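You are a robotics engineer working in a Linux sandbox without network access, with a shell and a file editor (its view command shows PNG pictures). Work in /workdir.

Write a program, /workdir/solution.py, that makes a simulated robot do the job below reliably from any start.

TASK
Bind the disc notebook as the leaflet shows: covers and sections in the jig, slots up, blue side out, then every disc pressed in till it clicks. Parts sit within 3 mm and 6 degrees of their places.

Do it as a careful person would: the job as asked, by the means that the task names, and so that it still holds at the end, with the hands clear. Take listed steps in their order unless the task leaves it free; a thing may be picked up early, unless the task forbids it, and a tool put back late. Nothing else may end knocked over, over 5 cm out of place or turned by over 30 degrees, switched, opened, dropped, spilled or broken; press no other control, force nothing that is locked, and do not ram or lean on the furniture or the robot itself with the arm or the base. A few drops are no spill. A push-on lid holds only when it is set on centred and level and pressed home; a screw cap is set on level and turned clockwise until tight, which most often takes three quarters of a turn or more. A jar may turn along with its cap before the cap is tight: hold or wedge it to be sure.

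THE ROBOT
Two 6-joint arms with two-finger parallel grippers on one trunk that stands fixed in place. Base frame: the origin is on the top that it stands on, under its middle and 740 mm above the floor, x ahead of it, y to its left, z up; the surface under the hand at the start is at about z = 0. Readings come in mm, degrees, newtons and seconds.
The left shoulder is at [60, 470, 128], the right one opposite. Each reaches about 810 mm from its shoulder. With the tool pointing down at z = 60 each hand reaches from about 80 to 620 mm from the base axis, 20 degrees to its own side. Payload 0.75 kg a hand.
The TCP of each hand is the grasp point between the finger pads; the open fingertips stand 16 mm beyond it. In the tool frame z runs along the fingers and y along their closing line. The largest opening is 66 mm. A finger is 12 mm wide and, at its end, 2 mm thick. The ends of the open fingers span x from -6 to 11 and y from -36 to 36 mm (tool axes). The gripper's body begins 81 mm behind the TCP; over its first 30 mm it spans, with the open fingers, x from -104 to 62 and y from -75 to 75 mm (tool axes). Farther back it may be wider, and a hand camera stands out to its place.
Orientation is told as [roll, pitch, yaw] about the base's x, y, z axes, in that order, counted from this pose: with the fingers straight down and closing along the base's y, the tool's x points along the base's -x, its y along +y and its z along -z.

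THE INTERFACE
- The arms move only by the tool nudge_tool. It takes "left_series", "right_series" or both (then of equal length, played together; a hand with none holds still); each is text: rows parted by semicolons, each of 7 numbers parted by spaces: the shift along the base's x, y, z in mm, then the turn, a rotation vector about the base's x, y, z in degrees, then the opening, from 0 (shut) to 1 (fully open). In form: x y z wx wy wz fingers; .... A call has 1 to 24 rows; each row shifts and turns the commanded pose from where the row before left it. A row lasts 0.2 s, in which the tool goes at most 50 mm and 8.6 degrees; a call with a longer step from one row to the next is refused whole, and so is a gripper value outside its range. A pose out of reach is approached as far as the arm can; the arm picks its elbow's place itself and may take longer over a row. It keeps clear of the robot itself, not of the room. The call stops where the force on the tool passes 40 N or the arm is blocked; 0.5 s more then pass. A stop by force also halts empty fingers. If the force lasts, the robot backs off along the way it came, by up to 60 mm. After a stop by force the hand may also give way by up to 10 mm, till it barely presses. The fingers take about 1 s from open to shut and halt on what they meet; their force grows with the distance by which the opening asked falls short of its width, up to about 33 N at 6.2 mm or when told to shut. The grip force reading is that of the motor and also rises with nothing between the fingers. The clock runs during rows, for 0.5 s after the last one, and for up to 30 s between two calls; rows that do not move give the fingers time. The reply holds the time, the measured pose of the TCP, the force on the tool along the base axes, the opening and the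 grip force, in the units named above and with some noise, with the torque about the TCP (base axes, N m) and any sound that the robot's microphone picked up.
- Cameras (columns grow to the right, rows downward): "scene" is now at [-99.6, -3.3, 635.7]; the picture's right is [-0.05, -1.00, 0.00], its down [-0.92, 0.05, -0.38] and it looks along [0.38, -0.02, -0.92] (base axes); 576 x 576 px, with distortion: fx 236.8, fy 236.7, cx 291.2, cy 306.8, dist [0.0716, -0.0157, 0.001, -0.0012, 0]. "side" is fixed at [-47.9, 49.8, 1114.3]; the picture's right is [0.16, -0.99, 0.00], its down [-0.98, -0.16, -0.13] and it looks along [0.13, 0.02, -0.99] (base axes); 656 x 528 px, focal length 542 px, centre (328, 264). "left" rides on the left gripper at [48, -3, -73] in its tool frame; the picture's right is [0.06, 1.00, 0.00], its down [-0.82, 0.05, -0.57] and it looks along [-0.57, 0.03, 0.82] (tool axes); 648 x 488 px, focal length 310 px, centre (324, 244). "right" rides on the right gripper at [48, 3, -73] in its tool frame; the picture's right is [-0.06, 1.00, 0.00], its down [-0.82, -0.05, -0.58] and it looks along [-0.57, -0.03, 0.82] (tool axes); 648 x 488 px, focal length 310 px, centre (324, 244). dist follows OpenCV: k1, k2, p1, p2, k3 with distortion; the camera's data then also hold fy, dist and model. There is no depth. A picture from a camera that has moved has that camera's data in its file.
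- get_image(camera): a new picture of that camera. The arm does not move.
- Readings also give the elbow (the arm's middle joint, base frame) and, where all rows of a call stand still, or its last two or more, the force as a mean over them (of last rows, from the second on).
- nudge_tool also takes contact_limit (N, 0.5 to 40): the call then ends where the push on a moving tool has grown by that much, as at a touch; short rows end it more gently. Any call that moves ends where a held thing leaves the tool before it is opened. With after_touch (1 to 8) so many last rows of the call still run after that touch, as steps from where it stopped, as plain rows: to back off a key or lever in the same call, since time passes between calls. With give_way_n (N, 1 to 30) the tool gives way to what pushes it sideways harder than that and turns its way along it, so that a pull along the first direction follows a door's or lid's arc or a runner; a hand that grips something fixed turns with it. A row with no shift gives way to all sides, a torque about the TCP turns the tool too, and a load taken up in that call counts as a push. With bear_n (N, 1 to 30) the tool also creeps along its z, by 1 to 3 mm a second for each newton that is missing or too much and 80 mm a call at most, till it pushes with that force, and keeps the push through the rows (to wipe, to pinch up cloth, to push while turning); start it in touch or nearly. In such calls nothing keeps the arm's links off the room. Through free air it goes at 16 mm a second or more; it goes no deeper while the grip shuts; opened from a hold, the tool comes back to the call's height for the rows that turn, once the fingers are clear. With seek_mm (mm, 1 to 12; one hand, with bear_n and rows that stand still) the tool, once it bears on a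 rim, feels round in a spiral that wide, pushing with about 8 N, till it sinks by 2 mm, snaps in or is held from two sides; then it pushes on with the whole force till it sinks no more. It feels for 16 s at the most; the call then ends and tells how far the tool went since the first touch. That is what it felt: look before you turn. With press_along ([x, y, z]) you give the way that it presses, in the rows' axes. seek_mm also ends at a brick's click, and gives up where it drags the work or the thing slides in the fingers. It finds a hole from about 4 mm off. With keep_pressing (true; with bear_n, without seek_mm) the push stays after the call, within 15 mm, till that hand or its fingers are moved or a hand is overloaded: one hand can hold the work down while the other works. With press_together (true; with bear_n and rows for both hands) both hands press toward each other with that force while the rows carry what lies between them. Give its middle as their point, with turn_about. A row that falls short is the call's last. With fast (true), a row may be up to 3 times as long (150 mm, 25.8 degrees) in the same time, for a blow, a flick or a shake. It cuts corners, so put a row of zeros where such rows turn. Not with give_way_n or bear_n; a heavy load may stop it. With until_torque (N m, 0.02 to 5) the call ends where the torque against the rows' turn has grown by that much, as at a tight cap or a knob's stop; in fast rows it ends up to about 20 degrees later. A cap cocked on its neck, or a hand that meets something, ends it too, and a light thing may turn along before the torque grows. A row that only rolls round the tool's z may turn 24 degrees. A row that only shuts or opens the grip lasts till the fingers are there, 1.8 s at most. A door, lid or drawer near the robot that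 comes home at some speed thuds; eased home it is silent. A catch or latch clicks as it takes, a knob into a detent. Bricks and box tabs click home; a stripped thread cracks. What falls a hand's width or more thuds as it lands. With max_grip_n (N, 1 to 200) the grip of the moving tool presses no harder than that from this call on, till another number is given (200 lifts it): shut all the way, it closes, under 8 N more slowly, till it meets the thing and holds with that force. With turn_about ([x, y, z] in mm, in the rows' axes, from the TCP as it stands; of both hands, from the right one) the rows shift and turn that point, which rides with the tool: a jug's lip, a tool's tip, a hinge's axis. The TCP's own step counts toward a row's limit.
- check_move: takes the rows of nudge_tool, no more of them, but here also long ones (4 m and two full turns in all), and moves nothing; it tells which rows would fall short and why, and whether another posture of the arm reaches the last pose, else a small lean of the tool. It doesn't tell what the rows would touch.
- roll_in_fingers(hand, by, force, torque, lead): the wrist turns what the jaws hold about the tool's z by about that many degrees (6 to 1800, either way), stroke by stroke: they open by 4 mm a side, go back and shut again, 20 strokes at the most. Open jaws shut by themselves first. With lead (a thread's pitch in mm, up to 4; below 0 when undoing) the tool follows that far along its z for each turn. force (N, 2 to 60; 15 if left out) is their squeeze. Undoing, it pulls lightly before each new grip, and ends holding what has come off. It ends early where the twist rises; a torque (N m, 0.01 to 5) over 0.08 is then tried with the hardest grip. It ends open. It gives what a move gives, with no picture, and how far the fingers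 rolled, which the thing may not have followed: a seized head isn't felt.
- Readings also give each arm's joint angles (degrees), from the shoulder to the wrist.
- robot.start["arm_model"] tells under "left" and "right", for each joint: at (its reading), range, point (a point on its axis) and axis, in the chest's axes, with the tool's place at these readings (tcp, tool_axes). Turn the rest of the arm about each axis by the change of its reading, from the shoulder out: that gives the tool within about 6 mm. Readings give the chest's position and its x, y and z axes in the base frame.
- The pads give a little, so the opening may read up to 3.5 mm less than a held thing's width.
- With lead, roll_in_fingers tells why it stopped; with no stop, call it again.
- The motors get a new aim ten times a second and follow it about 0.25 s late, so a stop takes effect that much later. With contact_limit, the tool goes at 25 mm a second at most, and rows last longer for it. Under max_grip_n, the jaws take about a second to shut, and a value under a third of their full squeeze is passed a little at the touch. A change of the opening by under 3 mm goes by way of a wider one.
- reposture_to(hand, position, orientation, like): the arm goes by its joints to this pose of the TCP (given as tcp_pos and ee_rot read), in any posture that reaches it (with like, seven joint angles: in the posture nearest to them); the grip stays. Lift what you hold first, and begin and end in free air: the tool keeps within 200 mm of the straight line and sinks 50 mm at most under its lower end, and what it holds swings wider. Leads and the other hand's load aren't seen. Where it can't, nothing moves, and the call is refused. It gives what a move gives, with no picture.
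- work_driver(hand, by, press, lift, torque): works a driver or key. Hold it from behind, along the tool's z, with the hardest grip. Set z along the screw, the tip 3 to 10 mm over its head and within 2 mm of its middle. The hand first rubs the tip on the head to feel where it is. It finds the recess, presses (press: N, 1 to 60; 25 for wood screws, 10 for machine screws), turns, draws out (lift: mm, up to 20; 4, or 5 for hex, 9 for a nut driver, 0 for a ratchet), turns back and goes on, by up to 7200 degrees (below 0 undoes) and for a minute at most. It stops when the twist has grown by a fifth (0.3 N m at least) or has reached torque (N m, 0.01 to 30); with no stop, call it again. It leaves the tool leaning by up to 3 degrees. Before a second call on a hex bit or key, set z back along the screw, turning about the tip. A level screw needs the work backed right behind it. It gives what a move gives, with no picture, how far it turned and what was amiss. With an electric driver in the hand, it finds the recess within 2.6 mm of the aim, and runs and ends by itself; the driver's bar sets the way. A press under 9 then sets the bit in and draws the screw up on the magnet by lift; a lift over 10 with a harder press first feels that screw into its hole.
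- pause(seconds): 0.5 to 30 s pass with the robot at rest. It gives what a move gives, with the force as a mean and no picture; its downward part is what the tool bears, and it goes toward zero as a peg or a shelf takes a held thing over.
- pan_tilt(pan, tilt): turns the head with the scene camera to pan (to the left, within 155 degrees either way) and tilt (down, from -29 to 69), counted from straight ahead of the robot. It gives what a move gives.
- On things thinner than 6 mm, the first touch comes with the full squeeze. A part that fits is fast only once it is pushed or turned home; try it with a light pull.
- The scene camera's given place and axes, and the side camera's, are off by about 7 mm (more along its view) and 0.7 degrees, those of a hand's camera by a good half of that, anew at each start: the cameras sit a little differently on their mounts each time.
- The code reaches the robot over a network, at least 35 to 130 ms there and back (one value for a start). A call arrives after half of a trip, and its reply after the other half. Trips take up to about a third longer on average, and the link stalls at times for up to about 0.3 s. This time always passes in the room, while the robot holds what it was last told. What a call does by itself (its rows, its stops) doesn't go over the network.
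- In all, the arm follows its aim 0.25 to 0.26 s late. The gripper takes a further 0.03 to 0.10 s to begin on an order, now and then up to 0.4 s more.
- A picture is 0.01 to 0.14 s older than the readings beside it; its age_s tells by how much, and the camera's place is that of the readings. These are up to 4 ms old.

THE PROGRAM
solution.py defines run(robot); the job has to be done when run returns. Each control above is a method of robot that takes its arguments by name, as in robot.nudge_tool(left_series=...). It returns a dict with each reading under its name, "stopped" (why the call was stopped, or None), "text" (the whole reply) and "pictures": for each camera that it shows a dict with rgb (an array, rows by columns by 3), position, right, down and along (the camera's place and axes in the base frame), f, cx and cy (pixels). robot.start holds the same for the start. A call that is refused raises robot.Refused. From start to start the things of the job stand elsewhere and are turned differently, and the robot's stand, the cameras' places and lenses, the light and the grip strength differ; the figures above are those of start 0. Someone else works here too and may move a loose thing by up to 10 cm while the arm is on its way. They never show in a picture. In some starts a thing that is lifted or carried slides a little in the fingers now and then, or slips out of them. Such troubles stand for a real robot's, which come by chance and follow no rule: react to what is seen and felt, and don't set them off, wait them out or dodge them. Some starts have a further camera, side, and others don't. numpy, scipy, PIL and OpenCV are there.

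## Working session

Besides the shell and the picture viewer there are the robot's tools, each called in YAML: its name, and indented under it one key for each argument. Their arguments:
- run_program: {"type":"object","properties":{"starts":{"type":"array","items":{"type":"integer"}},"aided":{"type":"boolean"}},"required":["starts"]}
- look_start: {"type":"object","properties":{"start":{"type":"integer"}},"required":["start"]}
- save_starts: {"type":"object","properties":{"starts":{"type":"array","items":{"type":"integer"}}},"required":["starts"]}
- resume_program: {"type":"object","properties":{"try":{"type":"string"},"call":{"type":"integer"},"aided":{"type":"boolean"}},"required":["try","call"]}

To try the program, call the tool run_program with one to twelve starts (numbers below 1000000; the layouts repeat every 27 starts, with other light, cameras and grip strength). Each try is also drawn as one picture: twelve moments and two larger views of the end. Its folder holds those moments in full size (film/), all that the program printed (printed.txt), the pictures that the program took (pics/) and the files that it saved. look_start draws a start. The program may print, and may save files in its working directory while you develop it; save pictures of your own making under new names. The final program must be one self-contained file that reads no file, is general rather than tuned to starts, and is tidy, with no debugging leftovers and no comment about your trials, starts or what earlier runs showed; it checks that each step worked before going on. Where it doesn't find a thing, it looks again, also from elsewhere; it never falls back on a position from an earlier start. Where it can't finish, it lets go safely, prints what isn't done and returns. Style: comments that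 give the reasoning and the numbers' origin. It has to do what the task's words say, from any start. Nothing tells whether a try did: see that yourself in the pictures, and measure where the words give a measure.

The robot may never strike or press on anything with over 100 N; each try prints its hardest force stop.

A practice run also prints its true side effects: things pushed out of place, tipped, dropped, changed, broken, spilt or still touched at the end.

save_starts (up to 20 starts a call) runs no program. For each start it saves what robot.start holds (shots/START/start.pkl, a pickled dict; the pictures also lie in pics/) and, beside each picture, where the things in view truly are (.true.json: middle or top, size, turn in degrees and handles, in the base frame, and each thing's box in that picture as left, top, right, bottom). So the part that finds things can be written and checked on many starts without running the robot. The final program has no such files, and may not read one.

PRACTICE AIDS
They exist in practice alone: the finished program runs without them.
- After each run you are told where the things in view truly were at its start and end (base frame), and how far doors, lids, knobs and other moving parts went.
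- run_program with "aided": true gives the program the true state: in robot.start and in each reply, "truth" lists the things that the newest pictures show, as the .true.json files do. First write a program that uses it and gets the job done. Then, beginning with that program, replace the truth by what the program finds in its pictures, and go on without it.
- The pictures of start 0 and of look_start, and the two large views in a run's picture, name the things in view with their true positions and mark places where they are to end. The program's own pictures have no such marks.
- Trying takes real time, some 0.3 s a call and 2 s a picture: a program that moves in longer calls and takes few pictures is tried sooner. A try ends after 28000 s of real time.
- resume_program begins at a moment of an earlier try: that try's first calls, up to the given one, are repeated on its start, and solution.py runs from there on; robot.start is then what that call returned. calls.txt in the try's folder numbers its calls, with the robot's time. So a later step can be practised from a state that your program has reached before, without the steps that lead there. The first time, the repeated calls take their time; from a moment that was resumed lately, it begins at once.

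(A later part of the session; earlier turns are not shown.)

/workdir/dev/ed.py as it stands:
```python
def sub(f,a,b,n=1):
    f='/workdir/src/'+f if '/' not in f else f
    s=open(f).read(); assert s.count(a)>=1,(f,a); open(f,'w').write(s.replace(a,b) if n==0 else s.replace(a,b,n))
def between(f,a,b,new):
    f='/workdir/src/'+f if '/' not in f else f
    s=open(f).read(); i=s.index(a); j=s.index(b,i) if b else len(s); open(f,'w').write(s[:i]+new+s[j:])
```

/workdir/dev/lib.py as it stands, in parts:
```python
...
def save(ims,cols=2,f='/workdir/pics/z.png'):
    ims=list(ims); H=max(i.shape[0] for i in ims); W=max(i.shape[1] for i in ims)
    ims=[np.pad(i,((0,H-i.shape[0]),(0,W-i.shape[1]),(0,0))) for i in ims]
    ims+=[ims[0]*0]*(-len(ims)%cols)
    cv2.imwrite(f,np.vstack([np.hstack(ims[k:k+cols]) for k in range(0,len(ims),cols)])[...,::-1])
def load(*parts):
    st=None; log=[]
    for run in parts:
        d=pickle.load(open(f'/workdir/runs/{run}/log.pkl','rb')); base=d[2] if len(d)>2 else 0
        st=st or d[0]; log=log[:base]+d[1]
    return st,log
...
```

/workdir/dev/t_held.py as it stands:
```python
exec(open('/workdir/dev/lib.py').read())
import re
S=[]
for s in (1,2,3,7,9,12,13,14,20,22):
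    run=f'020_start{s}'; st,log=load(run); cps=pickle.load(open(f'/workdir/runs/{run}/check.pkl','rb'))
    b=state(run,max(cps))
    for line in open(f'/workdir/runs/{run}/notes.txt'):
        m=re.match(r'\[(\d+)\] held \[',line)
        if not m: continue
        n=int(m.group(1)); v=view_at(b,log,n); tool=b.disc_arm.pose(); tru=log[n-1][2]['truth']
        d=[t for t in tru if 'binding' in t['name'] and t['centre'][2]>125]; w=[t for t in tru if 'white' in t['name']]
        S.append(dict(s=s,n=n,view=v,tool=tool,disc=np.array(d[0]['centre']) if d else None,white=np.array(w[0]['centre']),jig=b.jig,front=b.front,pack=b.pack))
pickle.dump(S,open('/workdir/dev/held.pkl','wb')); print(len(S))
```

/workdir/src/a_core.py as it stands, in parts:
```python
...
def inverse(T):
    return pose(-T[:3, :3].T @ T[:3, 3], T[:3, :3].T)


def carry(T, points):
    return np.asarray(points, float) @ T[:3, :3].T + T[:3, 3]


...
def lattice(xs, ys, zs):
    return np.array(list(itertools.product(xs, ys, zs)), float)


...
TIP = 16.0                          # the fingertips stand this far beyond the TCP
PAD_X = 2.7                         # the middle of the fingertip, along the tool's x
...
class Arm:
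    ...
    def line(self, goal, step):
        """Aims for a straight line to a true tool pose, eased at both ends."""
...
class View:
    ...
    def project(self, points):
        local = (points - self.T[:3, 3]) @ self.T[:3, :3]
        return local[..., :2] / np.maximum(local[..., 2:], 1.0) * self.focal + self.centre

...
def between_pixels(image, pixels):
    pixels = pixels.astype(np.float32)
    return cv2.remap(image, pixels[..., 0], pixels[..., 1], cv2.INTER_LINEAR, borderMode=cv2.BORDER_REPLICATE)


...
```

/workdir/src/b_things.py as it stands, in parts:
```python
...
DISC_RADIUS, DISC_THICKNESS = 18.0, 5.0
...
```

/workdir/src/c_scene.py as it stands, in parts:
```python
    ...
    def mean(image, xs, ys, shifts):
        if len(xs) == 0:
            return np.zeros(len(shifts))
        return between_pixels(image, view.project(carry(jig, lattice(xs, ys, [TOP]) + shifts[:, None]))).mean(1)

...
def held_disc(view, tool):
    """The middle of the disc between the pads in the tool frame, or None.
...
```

View /workdir/pics/z.png

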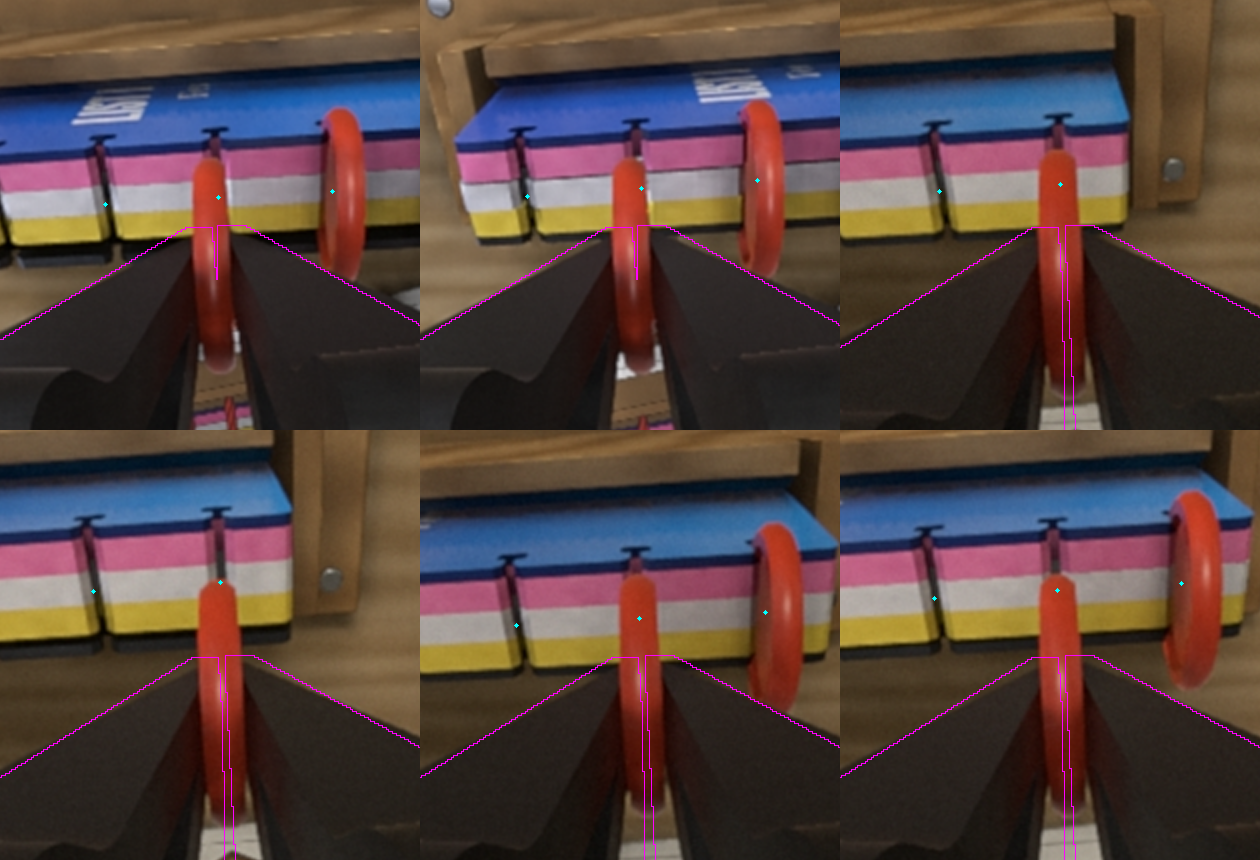

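```bash
cd /workdir && cat > /tmp/e.py <<'EOF'
exec(open('/workdir/dev/ed.py').read())
between('c_scene.py','def held_disc',None,'''def held_disc(view, tool, last):
    """The middle of the disc between the pads in the tool frame, or None. `last` is where it was.

    The hand's camera lies in the disc's plane, so it sees a red bar whose two ends are tangents.
    """
    eye = carry(inverse(tool), view.T[:3, 3]) * (1, 0, 1)
    pads = np.array([PAD_X, 0, TIP - 2]) - eye
    angles = np.arctan2(pads[0], pads[2]) + np.radians(np.arange(-25, 25.01, 0.05))
    rays = np.column_stack([np.sin(angles), 0 * angles, np.cos(angles)])
    # A strip of the picture along the bar, 12 rows and 5 columns to the millimetre.
    across = np.arange(-3, 3.01, 0.2)
    points = eye + np.linalg.norm(pads) * rays[:, None] + lattice([0], across, [0])
    strip = between_pixels(view.soft, view.project(carry(tool, points)))
    redness = np.log(strip[..., 0] + 1) - np.log(strip[..., 1:].max(2) + 1)
    # The rim mirrors what is behind it, and that has edges of its own. So each end is matched by its
    # whole outline: flat over 2 mm and then chamfered, with the redder side inward.
    slope = np.minimum(np.linalg.norm(np.roll(strip, 3, 0) - np.roll(strip, -3, 0), axis=2), 2.0)
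    fall = np.clip(np.roll(redness, 4, 0) - np.roll(redness, -4, 0), -0.3, 0.3)
    columns = np.arange(4, len(across) - 4)
    chamfer = np.round(12 * np.maximum(np.abs(across[columns]) - 1, 0)).astype(int)
    centres = lattice(PAD_X + np.arange(-14, 14, 0.2), [0], np.arange(TIP - 14, TIP + 16, 0.2))
    sight = centres - eye
    middle, half = np.arctan2(sight[:, 0], sight[:, 2]), np.arcsin(DISC_RADIUS / np.linalg.norm(sight, axis=1))
    # The red between the ends counts, and what is not red counts against; a long slide is unlikely.
    red = np.cumsum(np.clip((redness[:, np.abs(across) < 1.5].mean(1) - 0.2) / 0.1, -1, 1))
    score = -0.4 * np.log(1 + ((centres - last) ** 2).sum(1) / 4)
    filled = 0
    for way in (-1, 1):
        rows = np.clip(np.arange(len(rays))[:, None] - way * chamfer, 0, len(rays) - 1)
        match = np.max([(slope + 8 * way * fall)[rows, columns + shift].mean(1) for shift in range(-4, 5)], 0)
        score += np.interp(middle + way * half, angles, match)
        filled += way * np.interp(middle + way * half, angles, red)
    best = np.argmax(score + filled / 100)
    return centres[best] if filled[best] > 100 else None
''')
EOF
python3 /tmp/e.py; sed -i "s/for s in (1,2,3,7,9,12,13,14,20,22):/for s,pre in [(s,'020') for s in (1,2,3,7,9,12,13,14,20,22)]+[(s,'021') for s in (2,4,5,6,7,8,9,10,11,14,15,16)]:/; s/run=f'020_start{s}'/run=f'{pre}_start{s}'/; s/held \\\\\[/held (\\\\[|None)/; s/dict(s=s,/dict(s=pre[2]+'_'+str(s),/" dev/t_held.py; python3 dev/t_held.py; cat > /tmp/p.py <<'EOF'
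exec(open('/workdir/dev/lib.py').read())
S=pickle.load(open('/workdir/dev/held.pkl','rb'))
R=[]
for x in S:
    c=held_disc(x['view'],x['tool'],np.array([PAD_X,0,14.])); x['c']=c
    R.append(c[2] if c is not None else 15)
o=np.argsort(R); ims=[]
for k in list(o[:8])+list(o[-8:]):
    x=S[k]; v=x['view']; p=v.project(carry(x['tool'],x['c'])).astype(int)
    im=cv2.resize(v.rgb,None,fx=3,fy=3,interpolation=cv2.INTER_CUBIC)
    eye=carry(inverse(x['tool']),v.T[:3,3])*(1,0,1); d=x['c']-eye; a=np.arctan2(d[0],d[2]); h=np.arcsin(18/np.linalg.norm(d))
    for e in (a-h,a+h):
        q=(v.project(carry(x['tool'],eye+90*np.array([np.sin(e),0,np.cos(e)])))+.5)*3
        cv2.line(im,(int(q[0])-30,int(q[1])),(int(q[0])-14,int(q[1])),(0,255,0),1); cv2.line(im,(int(q[0])+14,int(q[1])),(int(q[0])+30,int(q[1])),(0,255,0),1)
    im=im[(p[1]-72)*3:(p[1]+72)*3,(p[0]-20)*3:(p[0]+20)*3].copy(); cv2.putText(im,f"{x['s']} {x['c'][2]:.1f}",(2,14),0,0.5,(255,255,0)); ims.append(im)
save(ims,8)
for s in sorted({x['s'] for x in S}): print(s,' '.join(f"{x['c'][0]:.1f},{x['c'][2]:.0f}" if x['c'] is not None else 'None' for x in S if x['s']==s))
EOF
python3 /tmp/p.py
```

```text
134
0_1 3.3,14 3.3,14 3.5,13 4.5,15 3.1,15 3.1,15 3.1,14 3.3,13
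0_12 3.1,14 2.9,13 2.7,13 3.7,14 3.5,14 2.7,15 2.5,14 3.3,14
0_13 2.5,14 1.7,13 2.1,14 2.7,15
0_14 2.1,15 2.9,16 3.7,15 3.7,15 3.7,14
0_2 3.3,14
0_20 1.5,14 2.3,14 3.5,15 2.9,16
0_22 2.7,14 2.9,14 3.9,14 2.5,15
0_3 3.3,16 3.1,16 2.9,15 1.9,15 2.9,15 2.1,17 3.1,15 2.7,15
0_7 2.3,14 2.7,15 2.7,13 2.3,13
0_9 1.5,16 3.3,16 3.1,16 3.7,14
1_10 0.9,14 4.7,11 2.9,14 1.3,15 2.5,16 2.5,14 2.7,15
1_11 1.5,14 2.3,14 2.7,15 3.3,15 2.9,16 3.3,15 1.5,13
1_14 -0.1,14 0.1,17 1.3,13 1.1,14 1.7,15 1.9,15 2.1,15
1_15 2.7,14 1.5,16 4.5,14 6.1,11 1.3,17 2.5,15 1.3,16 2.5,15
1_16 2.7,14 2.7,13 3.3,15 2.7,16 3.3,15 2.5,15 3.5,12 0.7,15 0.9,16 2.5,15
1_2 2.9,13 3.7,15 4.3,15 3.5,15 3.3,15 3.9,14 3.7,10
1_4 0.9,14 1.7,13 5.1,15 2.1,14 1.7,15 2.9,15 1.3,11
1_5 1.1,13 1.5,17
1_6 2.9,14 4.1,14 2.3,14 4.1,12 2.9,14 2.3,13 3.9,15 4.3,14
1_7 0.3,15 2.5,15 1.9,16 1.7,14 0.3,14 2.1,16 -0.1,15
1_8 2.9,14 3.9,13 3.7,14 2.9,14 3.1,17 1.9,15 4.1,15
1_9 1.9,16 3.5,14 4.1,16 3.7,14 2.3,14 1.9,16 2.9,14
```

View /workdir/pics/z.png

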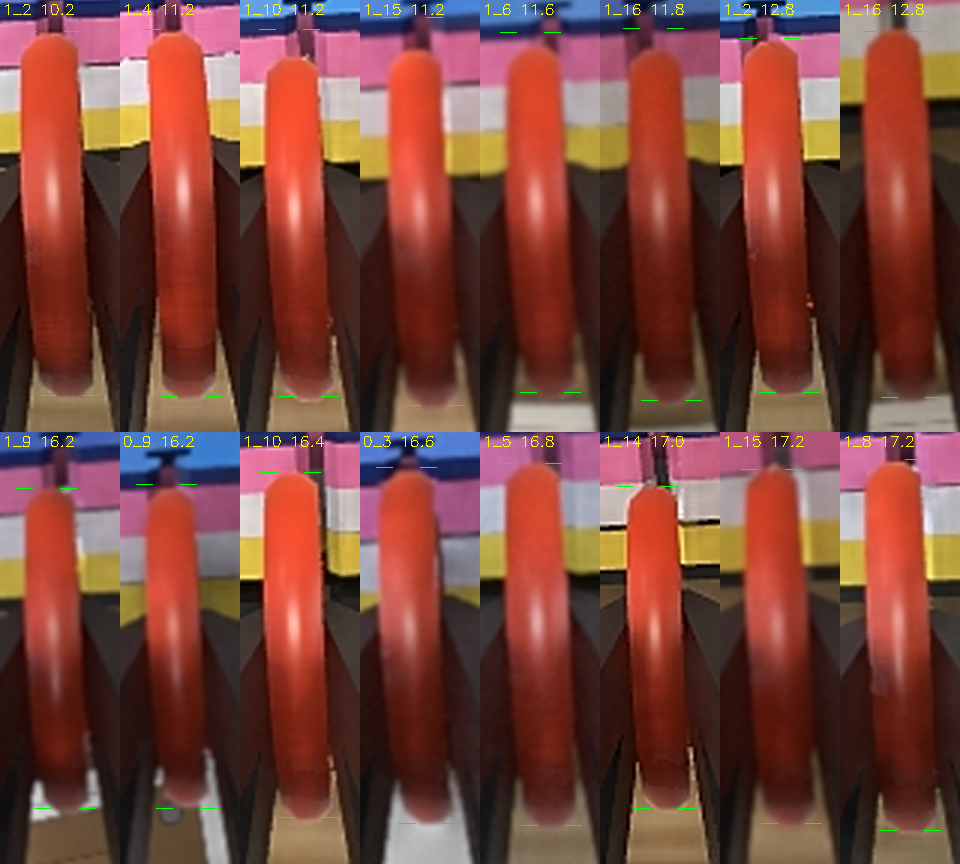

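```bash
cd /workdir && cat > /tmp/e.py <<'EOF'
exec(open('/workdir/dev/ed.py').read())
f='c_scene.py'
sub(f,"    redness = np.log(strip[..., 0] + 1) - np.log(strip[..., 1:].max(2) + 1)\n","""    # The disc's lit end has 0.6 by this measure and its shaded end 0.3; pink has up to 0.25 and wood 0.1.
    redness = np.log(strip[..., 0] + 1) - np.log(strip[..., 1:].max(2) + 1)
    redness = np.maximum(redness - np.interp(np.arange(len(rays)), (400, 600), (0.1, 0.25))[:, None], 0)
""")
sub(f,"(redness[:, np.abs(across) < 1.5].mean(1) - 0.2) / 0.1, -1, 1)","(redness[:, np.abs(across) < 1.5].mean(1) - 0.08) / 0.08, -1, 1)")
EOF
python3 /tmp/e.py; python3 - <<'EOF'
exec(open('/workdir/dev/lib.py').read())
S=pickle.load(open('/workdir/dev/held.pkl','rb')); x=S[0]; v=x['view']; tool=x['tool']
eye=carry(inverse(tool),v.T[:3,3])*(1,0,1); pads=np.array([PAD_X,0,TIP-2])-eye
for d in (-10,10):
    a=np.arctan2(pads[0],pads[2])+np.radians(d); print(d,v.project(carry(tool,eye+90*np.array([np.sin(a),0,np.cos(a)]))))
EOF
python3 /tmp/p.py
```

```text
-10 [326.92 246.93]
10 [320.41 134.95]
0_1 2.7,15 2.9,15 2.9,14 3.3,17 2.7,15 2.1,16 2.5,15 2.7,14
0_12 2.7,15 2.3,14 2.3,14 2.9,16 3.1,15 2.7,15 1.7,16 2.3,16
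0_13 1.7,15 1.3,14 1.7,15 2.1,15
0_14 1.5,15 1.9,17 2.9,16 3.7,15 3.5,15
0_2 2.7,15
0_20 0.7,15 1.9,14 2.5,16 2.3,17
0_22 2.1,15 2.3,15 2.5,16 1.9,16
0_3 1.9,18 2.3,17 1.9,16 0.9,16 1.5,18 1.1,19 1.3,18 1.9,16
0_7 1.1,15 1.1,17 1.1,15 1.7,14
0_9 0.9,17 1.9,18 2.1,18 1.7,16
1_10 0.3,15 0.3,17 2.5,15 1.1,15 2.5,16 2.3,14 2.5,15
1_11 0.7,16 1.9,15 1.9,16 2.7,17 2.3,17 2.7,16 0.9,14
1_14 -0.5,15 -0.5,18 0.7,14 0.5,14 1.3,15 1.7,15 2.1,15
1_15 2.7,14 1.5,15 1.3,18 1.9,17 0.9,18 1.9,15 1.3,16 2.3,16
1_16 2.9,13 2.3,13 3.1,15 2.3,16 2.9,15 2.5,15 0.7,15 0.5,16 0.7,16 2.3,15
1_2 2.1,14 3.1,16 3.3,16 2.7,16 2.3,16 3.5,15 3.3,11
1_4 0.7,14 1.3,14 1.3,21 1.9,14 1.5,16 2.5,16 1.1,11
1_5 0.7,14 1.3,17
1_6 2.7,14 2.1,16 2.3,14 2.1,14 2.1,15 1.7,14 2.9,16 3.5,16
1_7 -0.3,16 1.7,18 1.1,18 1.3,15 -0.5,15 1.5,18 -0.9,17
1_8 2.3,15 3.5,13 3.3,15 2.7,15 2.7,18 1.5,16 3.7,15
1_9 1.5,17 1.9,16 3.1,17 1.3,17 1.7,15 1.5,17 2.3,15
```

```bash
cd /workdir; ls; wc -l src/*.py dev/*.py; cat src/a_core.py
```

```text
__pycache__
dev
pics
runs
shots
solution.py
src
start0
   534 src/a_core.py
   100 src/b_things.py
   269 src/c_scene.py
    78 src/d_calib.py
   136 src/e_job.py
   233 src/f_sheets.py
   174 src/g_discs.py
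    18 dev/aims.py
    32 dev/ba0.py
    36 dev/base.py
    23 dev/cal1.py
    25 dev/cal2.py
    24 dev/cal3.py
     6 dev/ed.py
    41 dev/fing.py
    37 dev/fing2.py
     3 dev/fr.py
    27 dev/kin.py
    40 dev/lib.py
     8 dev/m1.py
    11 dev/m2.py
    13 dev/mont.py
     8 dev/sum.py
    18 dev/t_col.py
    13 dev/t_fr.py
    13 dev/t_held.py
    65 dev/t_jig.py
    16 dev/t_lag.py
    21 dev/t_lock.py
    10 dev/t_near.py
     5 dev/t_rack.py
    18 dev/t_reach.py
    21 dev/t_scale.py
    23 dev/t_scene.py
     7 dev/t_x.py
    89 dev/trk.py
    47 dev/wrap.py
    17 dev/zoom.py
  2259 total
import copy
import itertools
from collections import namedtuple

import cv2
import numpy as np
from scipy.optimize import least_squares
from scipy.spatial import ConvexHull


class Unfinished(Exception):
    """A step could not be done; the message says which."""


class Blocked(Unfinished):
    """A move through what should have been free air was stopped."""


class Slipped(Exception):
    """What the hand held has left it."""


# ------------------------------------------------------------------ geometry
# Millimetres and degrees throughout. A pose is a 4 x 4 matrix.

def turn(vector):
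    return cv2.Rodrigues(np.radians(np.asarray(vector, float)))[0]


def turn_of(R):
    """Rotation vector of R (not meant for half turns)."""
    axis = np.array([R[2, 1] - R[1, 2], R[0, 2] - R[2, 0], R[1, 0] - R[0, 1]]) / 2
    sine = np.linalg.norm(axis)
    return axis * (np.degrees(np.arctan2(sine, (np.trace(R) - 1) / 2)) / max(sine, 1e-12))


def pose(position=(0, 0, 0), R=None):
    T = np.eye(4)
    T[:3, 3] = position
    if R is not None:
        T[:3, :3] = R
    return T


def upright(x, y, z, yaw):
    return pose((x, y, z), turn((0, 0, yaw)))


def twist(x):
    return pose(x[:3], turn(x[3:]))


def inverse(T):
    return pose(-T[:3, :3].T @ T[:3, 3], T[:3, :3].T)


def carry(T, points):
    return np.asarray(points, float) @ T[:3, :3].T + T[:3, 3]


def gap(A, B):
    """Shift and turn, in the outer frame, that take pose A to pose B."""
    return np.r_[B[:3, 3] - A[:3, 3], turn_of(B[:3, :3] @ A[:3, :3].T)]


def shifted(T, x):
    """Pose T shifted, and turned about its own origin, in the outer frame."""
    return pose(T[:3, 3] + x[:3], turn(x[3:]) @ T[:3, :3] if len(x) > 3 else T[:3, :3])


def raised(T, dz):
    return shifted(T, (0, 0, dz))


def yaw_of(T):
    return np.degrees(np.arctan2(T[1, 0], T[0, 0]))


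def unit(v):
    v = np.asarray(v, float)
    return v / np.maximum(np.linalg.norm(v, axis=-1, keepdims=True), 1e-12)


def lattice(xs, ys, zs):
    return np.array(list(itertools.product(xs, ys, zs)), float)


def tool_pose(position, ahead, lean=0.0):
    """Fingers down with the camera looking toward `ahead`; `lean` swings the fingers that way too."""
    x = -unit([ahead[0], ahead[1], 0])
    z = np.array([0, 0, -1.0])
    y = np.cross(z, x)
    return pose(position, turn(-lean * y) @ np.column_stack([x, y, z]))


def tips_at(position, ahead, lean=0.0):
    """The same, but with the middle of the fingertips at `position`."""
    return tool_pose(position, ahead, lean) @ pose((-PAD_X, 0, -TIP))


# ---------------------------------------------------------------------- arms

JOINTS = [0, 1, 3, 4, 5, 6]         # the third of the seven listed joints is a dummy
FULL_OPENING = 66.0
TIP = 16.0                          # the fingertips stand this far beyond the TCP
PAD_X = 2.7                         # the middle of the fingertip, along the tool's x
# Both in degrees for each joint, measured as the lag behind the aim in slow moves there and back:
# half the difference, and the mean for each mm that a degree of the joint lifts the tool.
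DEAD_BAND = np.array([0.3, 0.68, 0.5, 0.18, 0.16, 0.25])
SAG = np.array([0, 0.105, 0.085, 0, 0, 0])


class Link:
    """The robot's interface, with the newest readings."""

    def __init__(self, robot):
        self.robot = robot
        self.now = robot.start
        self.clicks = 0

    def call(self, name, **arguments):
        reply = getattr(self.robot, name)(**arguments)
        self.clicks += any(word in str(reply.get('heard')) for word in ('snap', 'click'))
        if 'left_tcp_pos' in reply:
            self.now = reply
        return reply

    def picture(self, camera):
        return self.call('get_image', camera=camera)['pictures'][camera]


class Arm:
    """One arm, commanded in true poses.

    Two errors lie between a command and the fingers. Friction leaves each joint short of its
    aim by a dead band, which the readings show and `move` adds in advance. The joints' zeros are
    off, which only pictures show; `adjust` fills in `zeros` and `mount`.
    """

    def __init__(self, link, side):
        self.link, self.side = link, side
        start = link.now
        model = start['arm_model'][side]
        chest = pose(start['chest position'], np.array(start['chest axes']).T)
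        self.at = np.array(model['at'])[JOINTS]
        self.limits = np.array(model['range'])[JOINTS]
        self.points = carry(chest, np.array(model['point'])[JOINTS])
        self.axes = unit(np.array(model['axis'])[JOINTS] @ chest[:3, :3].T)
        left, _, right = np.linalg.svd(np.array(model['tool_axes']).T)
        self.tool_at = chest @ pose(model['tcp'], left @ right)
        self.zeros = np.zeros(6)
        self.mount = self.fitted_mount = inverse(self.read_pose()) @ camera_pose(start['pictures'][side])
        self.opening = FULL_OPENING
        self.held_width = 0.0
        # The motors' aim is plan + sag + slack. `bias` is the learnt part of the sag, and `slack`
        # swings across the dead band with the joint's direction.
        self.plan = self.joints()
        self.aim = self.joints()
        self.bias, self.slack = np.zeros(6), np.zeros(6)
        self.anchored = False

    def reading(self, name):
        return self.link.now[f'{self.side}_{name}']

    def read_pose(self):
        roll, pitch, yaw = self.reading('ee_rot')
        R = turn((0, 0, yaw)) @ turn((0, pitch, 0)) @ turn((roll, 0, 0)) @ np.diag([-1.0, 1, -1])
        return pose(self.reading('tcp_pos'), R)

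    def chain(self, q):
        """Tool pose and Jacobian (per degree) at joint angles q."""
        T, points, axes = np.eye(4), [], []
        for axis, point, angle in zip(self.axes, self.points, q - self.at):
            points.append(carry(T, point))
            axes.append(T[:3, :3] @ axis)
            R = turn(axis * angle)
            T = T @ pose(point - R @ point, R)
        T = T @ self.tool_at
        return T, np.vstack([np.radians(np.cross(axes, T[:3, 3] - np.array(points))).T, np.array(axes).T])

    def solve(self, T, q, low=-np.inf, high=np.inf):
        """Joint angles for tool pose T, on the same branch as q. At a bound, the tool's direction gives way."""
        q = np.clip(q, low, high)
        weights = np.array([1, 1, 1, 0.5, 0.5, 0.5])
        for _ in range(40):
            now, jacobian = self.chain(q)
            jacobian, miss = jacobian * weights[:, None], gap(now, T) * weights
            for _ in range(3):
                step = np.linalg.solve(jacobian.T @ jacobian + 1e-4 * np.eye(6), jacobian.T @ miss)
                held = ((q <= low) & (step < 0)) | ((q >= high) & (step > 0))
                if not held.any():
                    break
                jacobian[:, held] = 0
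            largest = np.abs(step).max()
            q = np.clip(q + step * min(1.0, 15 / max(largest, 1e-9)), low, high)
            if largest < 1e-3:
                break
        return q

    def joints_for(self, T):
        """The joint readings for a true tool pose, 4 degrees inside the limits and with the elbow bent."""
        low, high = (self.limits + (4, -4)).T
        low[2] = 28.0       # the arm is straight at about 9
        return self.solve(T, self.plan + self.zeros, low + self.zeros, high + self.zeros) - self.zeros

    def joints(self):
        # The pose is read more finely than the joint angles, so these are worked out from it.
        return self.solve(self.read_pose(), np.array(self.reading('joint angles'))[JOINTS])

    def pose(self):
        return self.chain(self.joints() + self.zeros)[0]

    def reaches(self, T):
        return np.abs(gap(self.chain(self.joints_for(T) + self.zeros)[0], T)).max() < 0.1

    def loaded(self, q):
        """The aim under which the arm sags to joint angles q."""
        return q + self.bias + SAG * self.chain(q)[1][2]

    def anchor(self):
        """Set the motors' aim outright, in free air: rows only shift it, from a start that no reading tells."""
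        T = raised(self.read_pose(), 6)     # about the sag
        try:
            self.link.call('reposture_to', hand=self.side, position=T[:3, 3].tolist(),
                           orientation=list(self.reading('ee_rot')), like=list(self.reading('joint angles')))
        except self.link.robot.Refused:
            return
        self.plan, self.slack, self.anchored = self.joints(), np.zeros(6), True
        self.aim = self.solve(T, self.plan)

    def rows(self, steps):
        text = '; '.join(' '.join(f'{v:.3f}' for v in (*step, self.opening / FULL_OPENING)) for step in steps)
        return {f'{self.side}_series': text}

    def clears(self, T):
        """Whether the robot would let the hand go to a pose: it stops short of its own body."""
        step = gap(self.chain(self.aim)[0], self.chain(self.loaded(self.joints_for(T)))[0])
        return 'fall short' not in self.link.call('check_move', **self.rows([step]))['text']

    def send(self, aims):
        """Play a list of joint aims as rows. Returns False if the call was stopped or fell short."""
        steps, last = [], self.chain(self.aim)[0]
        for aim in aims:
            T = self.chain(aim)[0]
            step = gap(last, T)
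            parts = int(max(np.linalg.norm(step[:3]) / 49, np.linalg.norm(step[3:]) / 8.4)) + 1
            steps += [step / parts] * parts
            last = T
        self.aim = aims[-1]
        for first in range(0, len(steps), 24):
            reply = self.link.call('nudge_tool', **self.rows(steps[first:first + 24]))
            done = not reply['stopped'] and 'out of reach' not in reply['text']
            if not done:
                # A stop puts the aim on the reading; a row that falls short leaves it where it got to.
                self.plan, self.slack, self.anchored = self.joints(), np.zeros(6), False
                self.aim = self.plan if reply['stopped'] else self.loaded(self.plan)
                break
        if self.reading('opening') < 0.4 * self.held_width:
            self.held_width = 0.0
            raise Slipped
        return done

    def aim_for(self, q):
        """The next aim on a planned path; a joint that turns back crosses its dead band first."""
        self.slack = np.clip(self.slack + 8 * (q - self.plan), -DEAD_BAND, DEAD_BAND)
        self.plan = q
        return self.loaded(q) + self.slack

    def planned(self):
        return self.chain(self.plan + self.zeros)[0]

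    def line(self, goal, step):
        """Aims for a straight line to a true tool pose, eased at both ends."""
        here = self.planned()
        whole = gap(here, goal)
        count = int(1.3 * max(np.linalg.norm(whole[:3]) / step, np.linalg.norm(whole[3:]) / 7)) + 2
        parts = np.arange(1, count + 1) / count
        return [self.aim_for(self.joints_for(shifted(here, whole * part)))
                for part in 0.4 * parts + 0.3 * (1 - np.cos(np.pi * parts))]

    def push(self, *goals, step):
        """Go through true tool poses, `step` mm a row at most. Returns False if the call ended early."""
        aims = [aim for goal in goals for aim in self.line(goal, step)]
        return self.send(aims + aims[-1:])

    def learn(self, share):
        """In free air, what the joints are short of the plan is more sag, of 2 degrees at most."""
        self.bias = np.clip(self.bias + share * (self.plan - self.joints()), -2, 2)

    def move(self, *goals, step=30.0):
        """Go through true tool poses in free air."""
        if not self.push(*goals, step=step):
            raise Blocked(f'the {self.side} hand was stopped on its way')
        self.learn(np.where(np.abs(self.slack) == DEAD_BAND, 0.7, 0.4))
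        if not self.anchored and self.pose()[2, 3] > 190:
            self.anchor()

    def settle(self, goal, within=0.7):
        """Go to a pose exactly, in free air, ready to go on downward.

        A joint's lag repeats only if it always comes in from the same side, so each try backs
        every joint off by a quarter degree and brings it in again, slowly. Height may be three
        times as far off as `within`.
        """
        q = self.joints_for(goal)
        down = np.linalg.solve(self.chain(q)[1], [0, 0, -1, 0, 0, 0])
        way = np.where(down < 0, -1, 1)
        back = q - 0.25 * way - 2 * down
        for gain in (1.0, 0.6, 0.5, 0.5, 0.5, 0.5):
            aims = self.line(self.chain(back + self.zeros)[0], 20)
            self.plan, self.slack = q, way * DEAD_BAND
            first, last = self.loaded(back) - self.slack, self.loaded(q) + self.slack
            done = self.send(aims + list(np.linspace(first, last, 6)) + [last])
            miss = gap(self.pose(), self.planned())
            if not done or (gain < 1 and np.linalg.norm(miss[:3]) > 8):
                raise Blocked(f'something held the {self.side} hand back')
            if np.linalg.norm(miss[:3] * (1, 1, 1 / 3)) < within and np.linalg.norm(miss[3:]) < 0.3 + 0.3 * within:
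                return
            self.learn(gain)

    def lower(self, goal, step=6.0):
        """Go down to a pose where something may be in the way. Returns False if the hand is held up.

        The arm gives about 1 mm per newton, so stages of 18 mm keep the force low; in free air it
        ends up to 6 mm off.
        """
        start = self.planned()
        whole = gap(start, goal)
        stages = int(np.linalg.norm(whole[:3]) / 18) + 1
        for part in np.arange(1, stages + 1) / stages:
            if not self.push(shifted(start, whole * part), step=step):
                return False
            if self.pose()[2, 3] - self.planned()[2, 3] > 8:
                return False
        return True

    def grip(self, opening):
        self.opening, self.held_width = opening, 0.0
        self.send([self.aim] * 3)
        return self.reading('opening')

    def take(self, thickness):
        """Shut the fingers and say whether they hold something this thick (the pads give up to 3.5 mm)."""
        width = self.grip(0)
        if max(0.6, thickness - 3.5) <= width <= thickness + 1:
            self.held_width = width
        return self.held_width > 0

    def finger_corners(self):
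        """The corners of the two tapering fingers as they stand now, in the tool frame."""
        half = self.reading('opening') / 2
        return [np.array([(x, s * (half + y), z) for xs, ys, z in FINGER_SECTIONS for x in xs for y in ys])
                for s in (1, -1)]

    def solids(self):
        """What this hand hides from another camera."""
        return placed(self.pose(), [solid(corners) for corners in self.finger_corners()] + [GRIPPER_BODY])

    def look(self):
        """A picture from the hand's camera, placed by the calibrated arm, with the fingers masked."""
        view = View(self.link.picture(self.side), self.pose() @ self.mount)
        mask = np.zeros(view.hidden.shape, np.uint8)
        for corners in self.finger_corners():
            pixels = view.project(carry(self.pose(), corners))
            cv2.fillConvexPoly(mask, cv2.convexHull(np.round(pixels).astype(np.int32)), 1)
        view.hidden = cv2.dilate(mask, np.ones((9, 9))) > 0
        return view


# ------------------------------------------------------------------ pictures

def camera_pose(picture):
    left, _, right = np.linalg.svd(np.column_stack([picture[k] for k in ('right', 'down', 'along')]))
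    return pose(picture['position'], left @ right)


class View:
    """A picture with its camera. `hidden` marks pixels that must not be used."""

    def __init__(self, picture, T=None):
        self.T = camera_pose(picture) if T is None else T
        self.focal = np.array([picture['f'], picture.get('fy', picture['f'])])
        self.centre = np.array([picture['cx'], picture['cy']]) - 0.5
        self.rgb = np.asarray(picture['rgb'])
        if picture.get('dist') is not None and np.any(picture['dist']):
            K = np.array([[self.focal[0], 0, self.centre[0]], [0, self.focal[1], self.centre[1]], [0, 0, 1]])
            self.rgb = cv2.undistort(self.rgb, K, np.array(picture['dist'], float))
        # The root evens out contrast between lit and shaded parts.
        self.soft = cv2.GaussianBlur(np.sqrt(self.rgb.astype(np.float32)), (0, 0), 0.6)
        self.hidden = np.zeros(self.rgb.shape[:2], bool)

    def redness(self):
        """This view with only the edges of red things."""
        view, (red, green, blue) = copy.copy(self), cv2.split(self.soft ** 2)
        view.soft = np.dstack([8 * np.clip((red - green) / (red + green + 20), 0.15, 0.45)] * 3)
        return view

    def project(self, points):
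        local = (points - self.T[:3, 3]) @ self.T[:3, :3]
        return local[..., :2] / np.maximum(local[..., 2:], 1.0) * self.focal + self.centre

    def on_level(self, pixels, z):
        """Where the rays through these pixels meet the level z."""
        pixels = np.asarray(pixels, float)
        rays = np.concatenate([(pixels - self.centre) / self.focal, np.ones_like(pixels[..., :1])], -1)
        rays = rays @ self.T[:3, :3].T
        return self.T[:3, 3] + rays * ((z - self.T[2, 3]) / np.minimum(rays[..., 2:], -1e-3))

    def shows(self, pixels, margin=3):
        height, width = self.hidden.shape
        inside = (pixels > margin).all(-1) & (pixels < [width - 1 - margin, height - 1 - margin]).all(-1)
        return inside & ~at_pixels(self.hidden, pixels)


def at_pixels(image, pixels):
    columns = np.clip(pixels[..., 0] + 0.5, 0, image.shape[1] - 1).astype(np.intp)
    rows = np.clip(pixels[..., 1] + 0.5, 0, image.shape[0] - 1).astype(np.intp)
    return image[rows, columns]


def between_pixels(image, pixels):
    pixels = pixels.astype(np.float32)
    return cv2.remap(image, pixels[..., 0], pixels[..., 1], cv2.INTER_LINEAR, borderMode=cv2.BORDER_REPLICATE)


def solid(corners):
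    """A convex body as the planes that bound it."""
    return np.unique(np.round(ConvexHull(np.array(corners, float)).equations, 5), axis=0)


def box(xs, ys, zs):
    return solid(list(itertools.product(xs, ys, zs)))


def ring(radius, sides):
    """Corners of a closed polygon in the xy plane that stands for a circle."""
    angles = np.linspace(0, 2 * np.pi, sides + 1)
    return radius * (1 + 3.3 / sides ** 2) * np.column_stack([np.cos(angles), np.sin(angles), 0 * angles])


def path(corners):
    return list(zip(corners, corners[1:]))


def placed(T, solids):
    return [planes @ inverse(T) for planes in solids]


def blocked(points, eye, solids):
    """Which points are hidden from the eye. The solids shrink a little so as not to hide their own edges."""
    result = np.zeros(len(points), bool)
    for planes in solids:
        height = points @ planes[:, :3].T + planes[:, 3] + 0.2
        slope = (eye - points) @ planes[:, :3].T
        crossing = -height / np.where(np.abs(slope) < 1e-9, 1e-9, slope)
        enters = np.where(slope <= -1e-9, crossing, 0).max(1)
        leaves = np.where(slope > -1e-9, crossing, 1).min(1)
        result |= np.maximum(enters, 0) < np.minimum(leaves, 1)
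    return result


class Shape:
    """A thing's edges, as points with directions, and the solids that make it up."""

    def __init__(self, edges, solids=(), spacing=4.0):
        points, directions, labels = [], [], []
        for label, (a, b) in enumerate(np.array(edges, float)):
            count = max(2, min(int(np.linalg.norm(b - a) / spacing), 32))
            points += [a + (b - a) * (k + 1) / (count + 1) for k in range(count)]
            directions += [unit(b - a)] * count
            labels += [label] * count
        self.points, self.directions, self.labels = np.array(points), np.array(directions), np.array(labels)
        self.solids = list(solids)

    def outline(self, view, T, others=()):
        """The edge points that this view shows: their numbers, pixels and normals in the picture."""
        points = carry(T, self.points)
        pixels = view.project(points)
        seen = np.flatnonzero(view.shows(pixels))
        seen = seen[~blocked(points[seen], view.T[:3, 3], placed(T, self.solids) + list(others))]
        along = view.project(points[seen] + self.directions[seen] @ T[:3, :3].T) - pixels[seen]
        return seen, pixels[seen], unit(along[:, ::-1] * [1, -1])


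def find_edges(view, pixels, normals, reach):
    """Offset along each normal to the strongest edge nearby, and that edge's contrast."""
    offsets = np.arange(-reach - 1, reach + 1.01, 0.5)
    line = pixels[:, None] + normals[:, None] * offsets[:, None]
    sideways = (normals[:, ::-1] * [1, -1])[:, None]
    profile = sum(between_pixels(view.soft, line + k * sideways) for k in (-1.5, 0, 1.5)) / 3
    slope, offsets = np.linalg.norm(profile[:, 2:] - profile[:, :-2], axis=2), offsets[1:-1]
    peak = (slope[:, 1:-1] >= slope[:, 2:]) & (slope[:, 1:-1] > slope[:, :-2])
    best = np.argmax(peak * slope[:, 1:-1] * np.exp(-(offsets[1:-1] / reach) ** 2), 1)
    each = np.arange(len(pixels))
    before, top, after = (slope[each, best + k] for k in range(3))
    vertex = 0.25 * (before - after) / np.minimum(before - 2 * top + after, -1e-6)
    return offsets[best + 1] + np.clip(vertex, -0.5, 0.5), top * peak[each, best]


Fit = namedtuple('Fit', 'T share covariance')


def track(views, shape, T, spread, reaches=(6, 4, 3, 2, 2), others=(), prior=None):
    """Fit a shape's pose to the edges in the views.

    `spread` is how far the pose may lie from `prior` (by default the first guess T), along and
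    about the shape's own axes. The fit holds the pose, the share of edge points that met an edge,
    and the pose's covariance on those axes for edges that are good to a pixel.
    """
    prior = T if prior is None else prior
    stiffness = 1 / np.asarray(spread, float) ** 2
    for reach in reaches:
        matches = []
        for view in views:
            seen, pixels, normals = shape.outline(view, T, others)
            if len(seen):
                offsets, contrast = find_edges(view, pixels, normals, reach)
                matches.append((view, shape.points[seen], pixels + normals * offsets[:, None], normals, contrast))
        if not matches:
            return Fit(T, 0.0, np.diag(1 / stiffness))
        contrast = np.concatenate([m[4] for m in matches])

        def misses(at):
            return np.concatenate([((v.project(carry(at, p)) - q) * n).sum(1) for v, p, q, n, _ in matches])

        for _ in range(4):
            miss = misses(T)
            jacobian = np.array([misses(T @ twist(1e-3 * e)) - miss for e in np.eye(6)]).T / 1e-3
            # Faint edges (wood grain) count little, and far ones hardly at all.
            weight = np.clip(contrast / 0.6, 0, 1) ** 2 / (1 + (3 * miss / reach) ** 2) ** 2
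            drift = gap(np.eye(4), inverse(prior) @ T)
            covariance = np.linalg.inv(jacobian.T @ (jacobian * weight[:, None]) + np.diag(stiffness))
            T = T @ twist(-covariance @ (jacobian.T @ (weight * miss) + stiffness * drift))
    return Fit(T, float(np.mean((np.abs(misses(T)) < 0.8) & (contrast > 0.25))), covariance)
```

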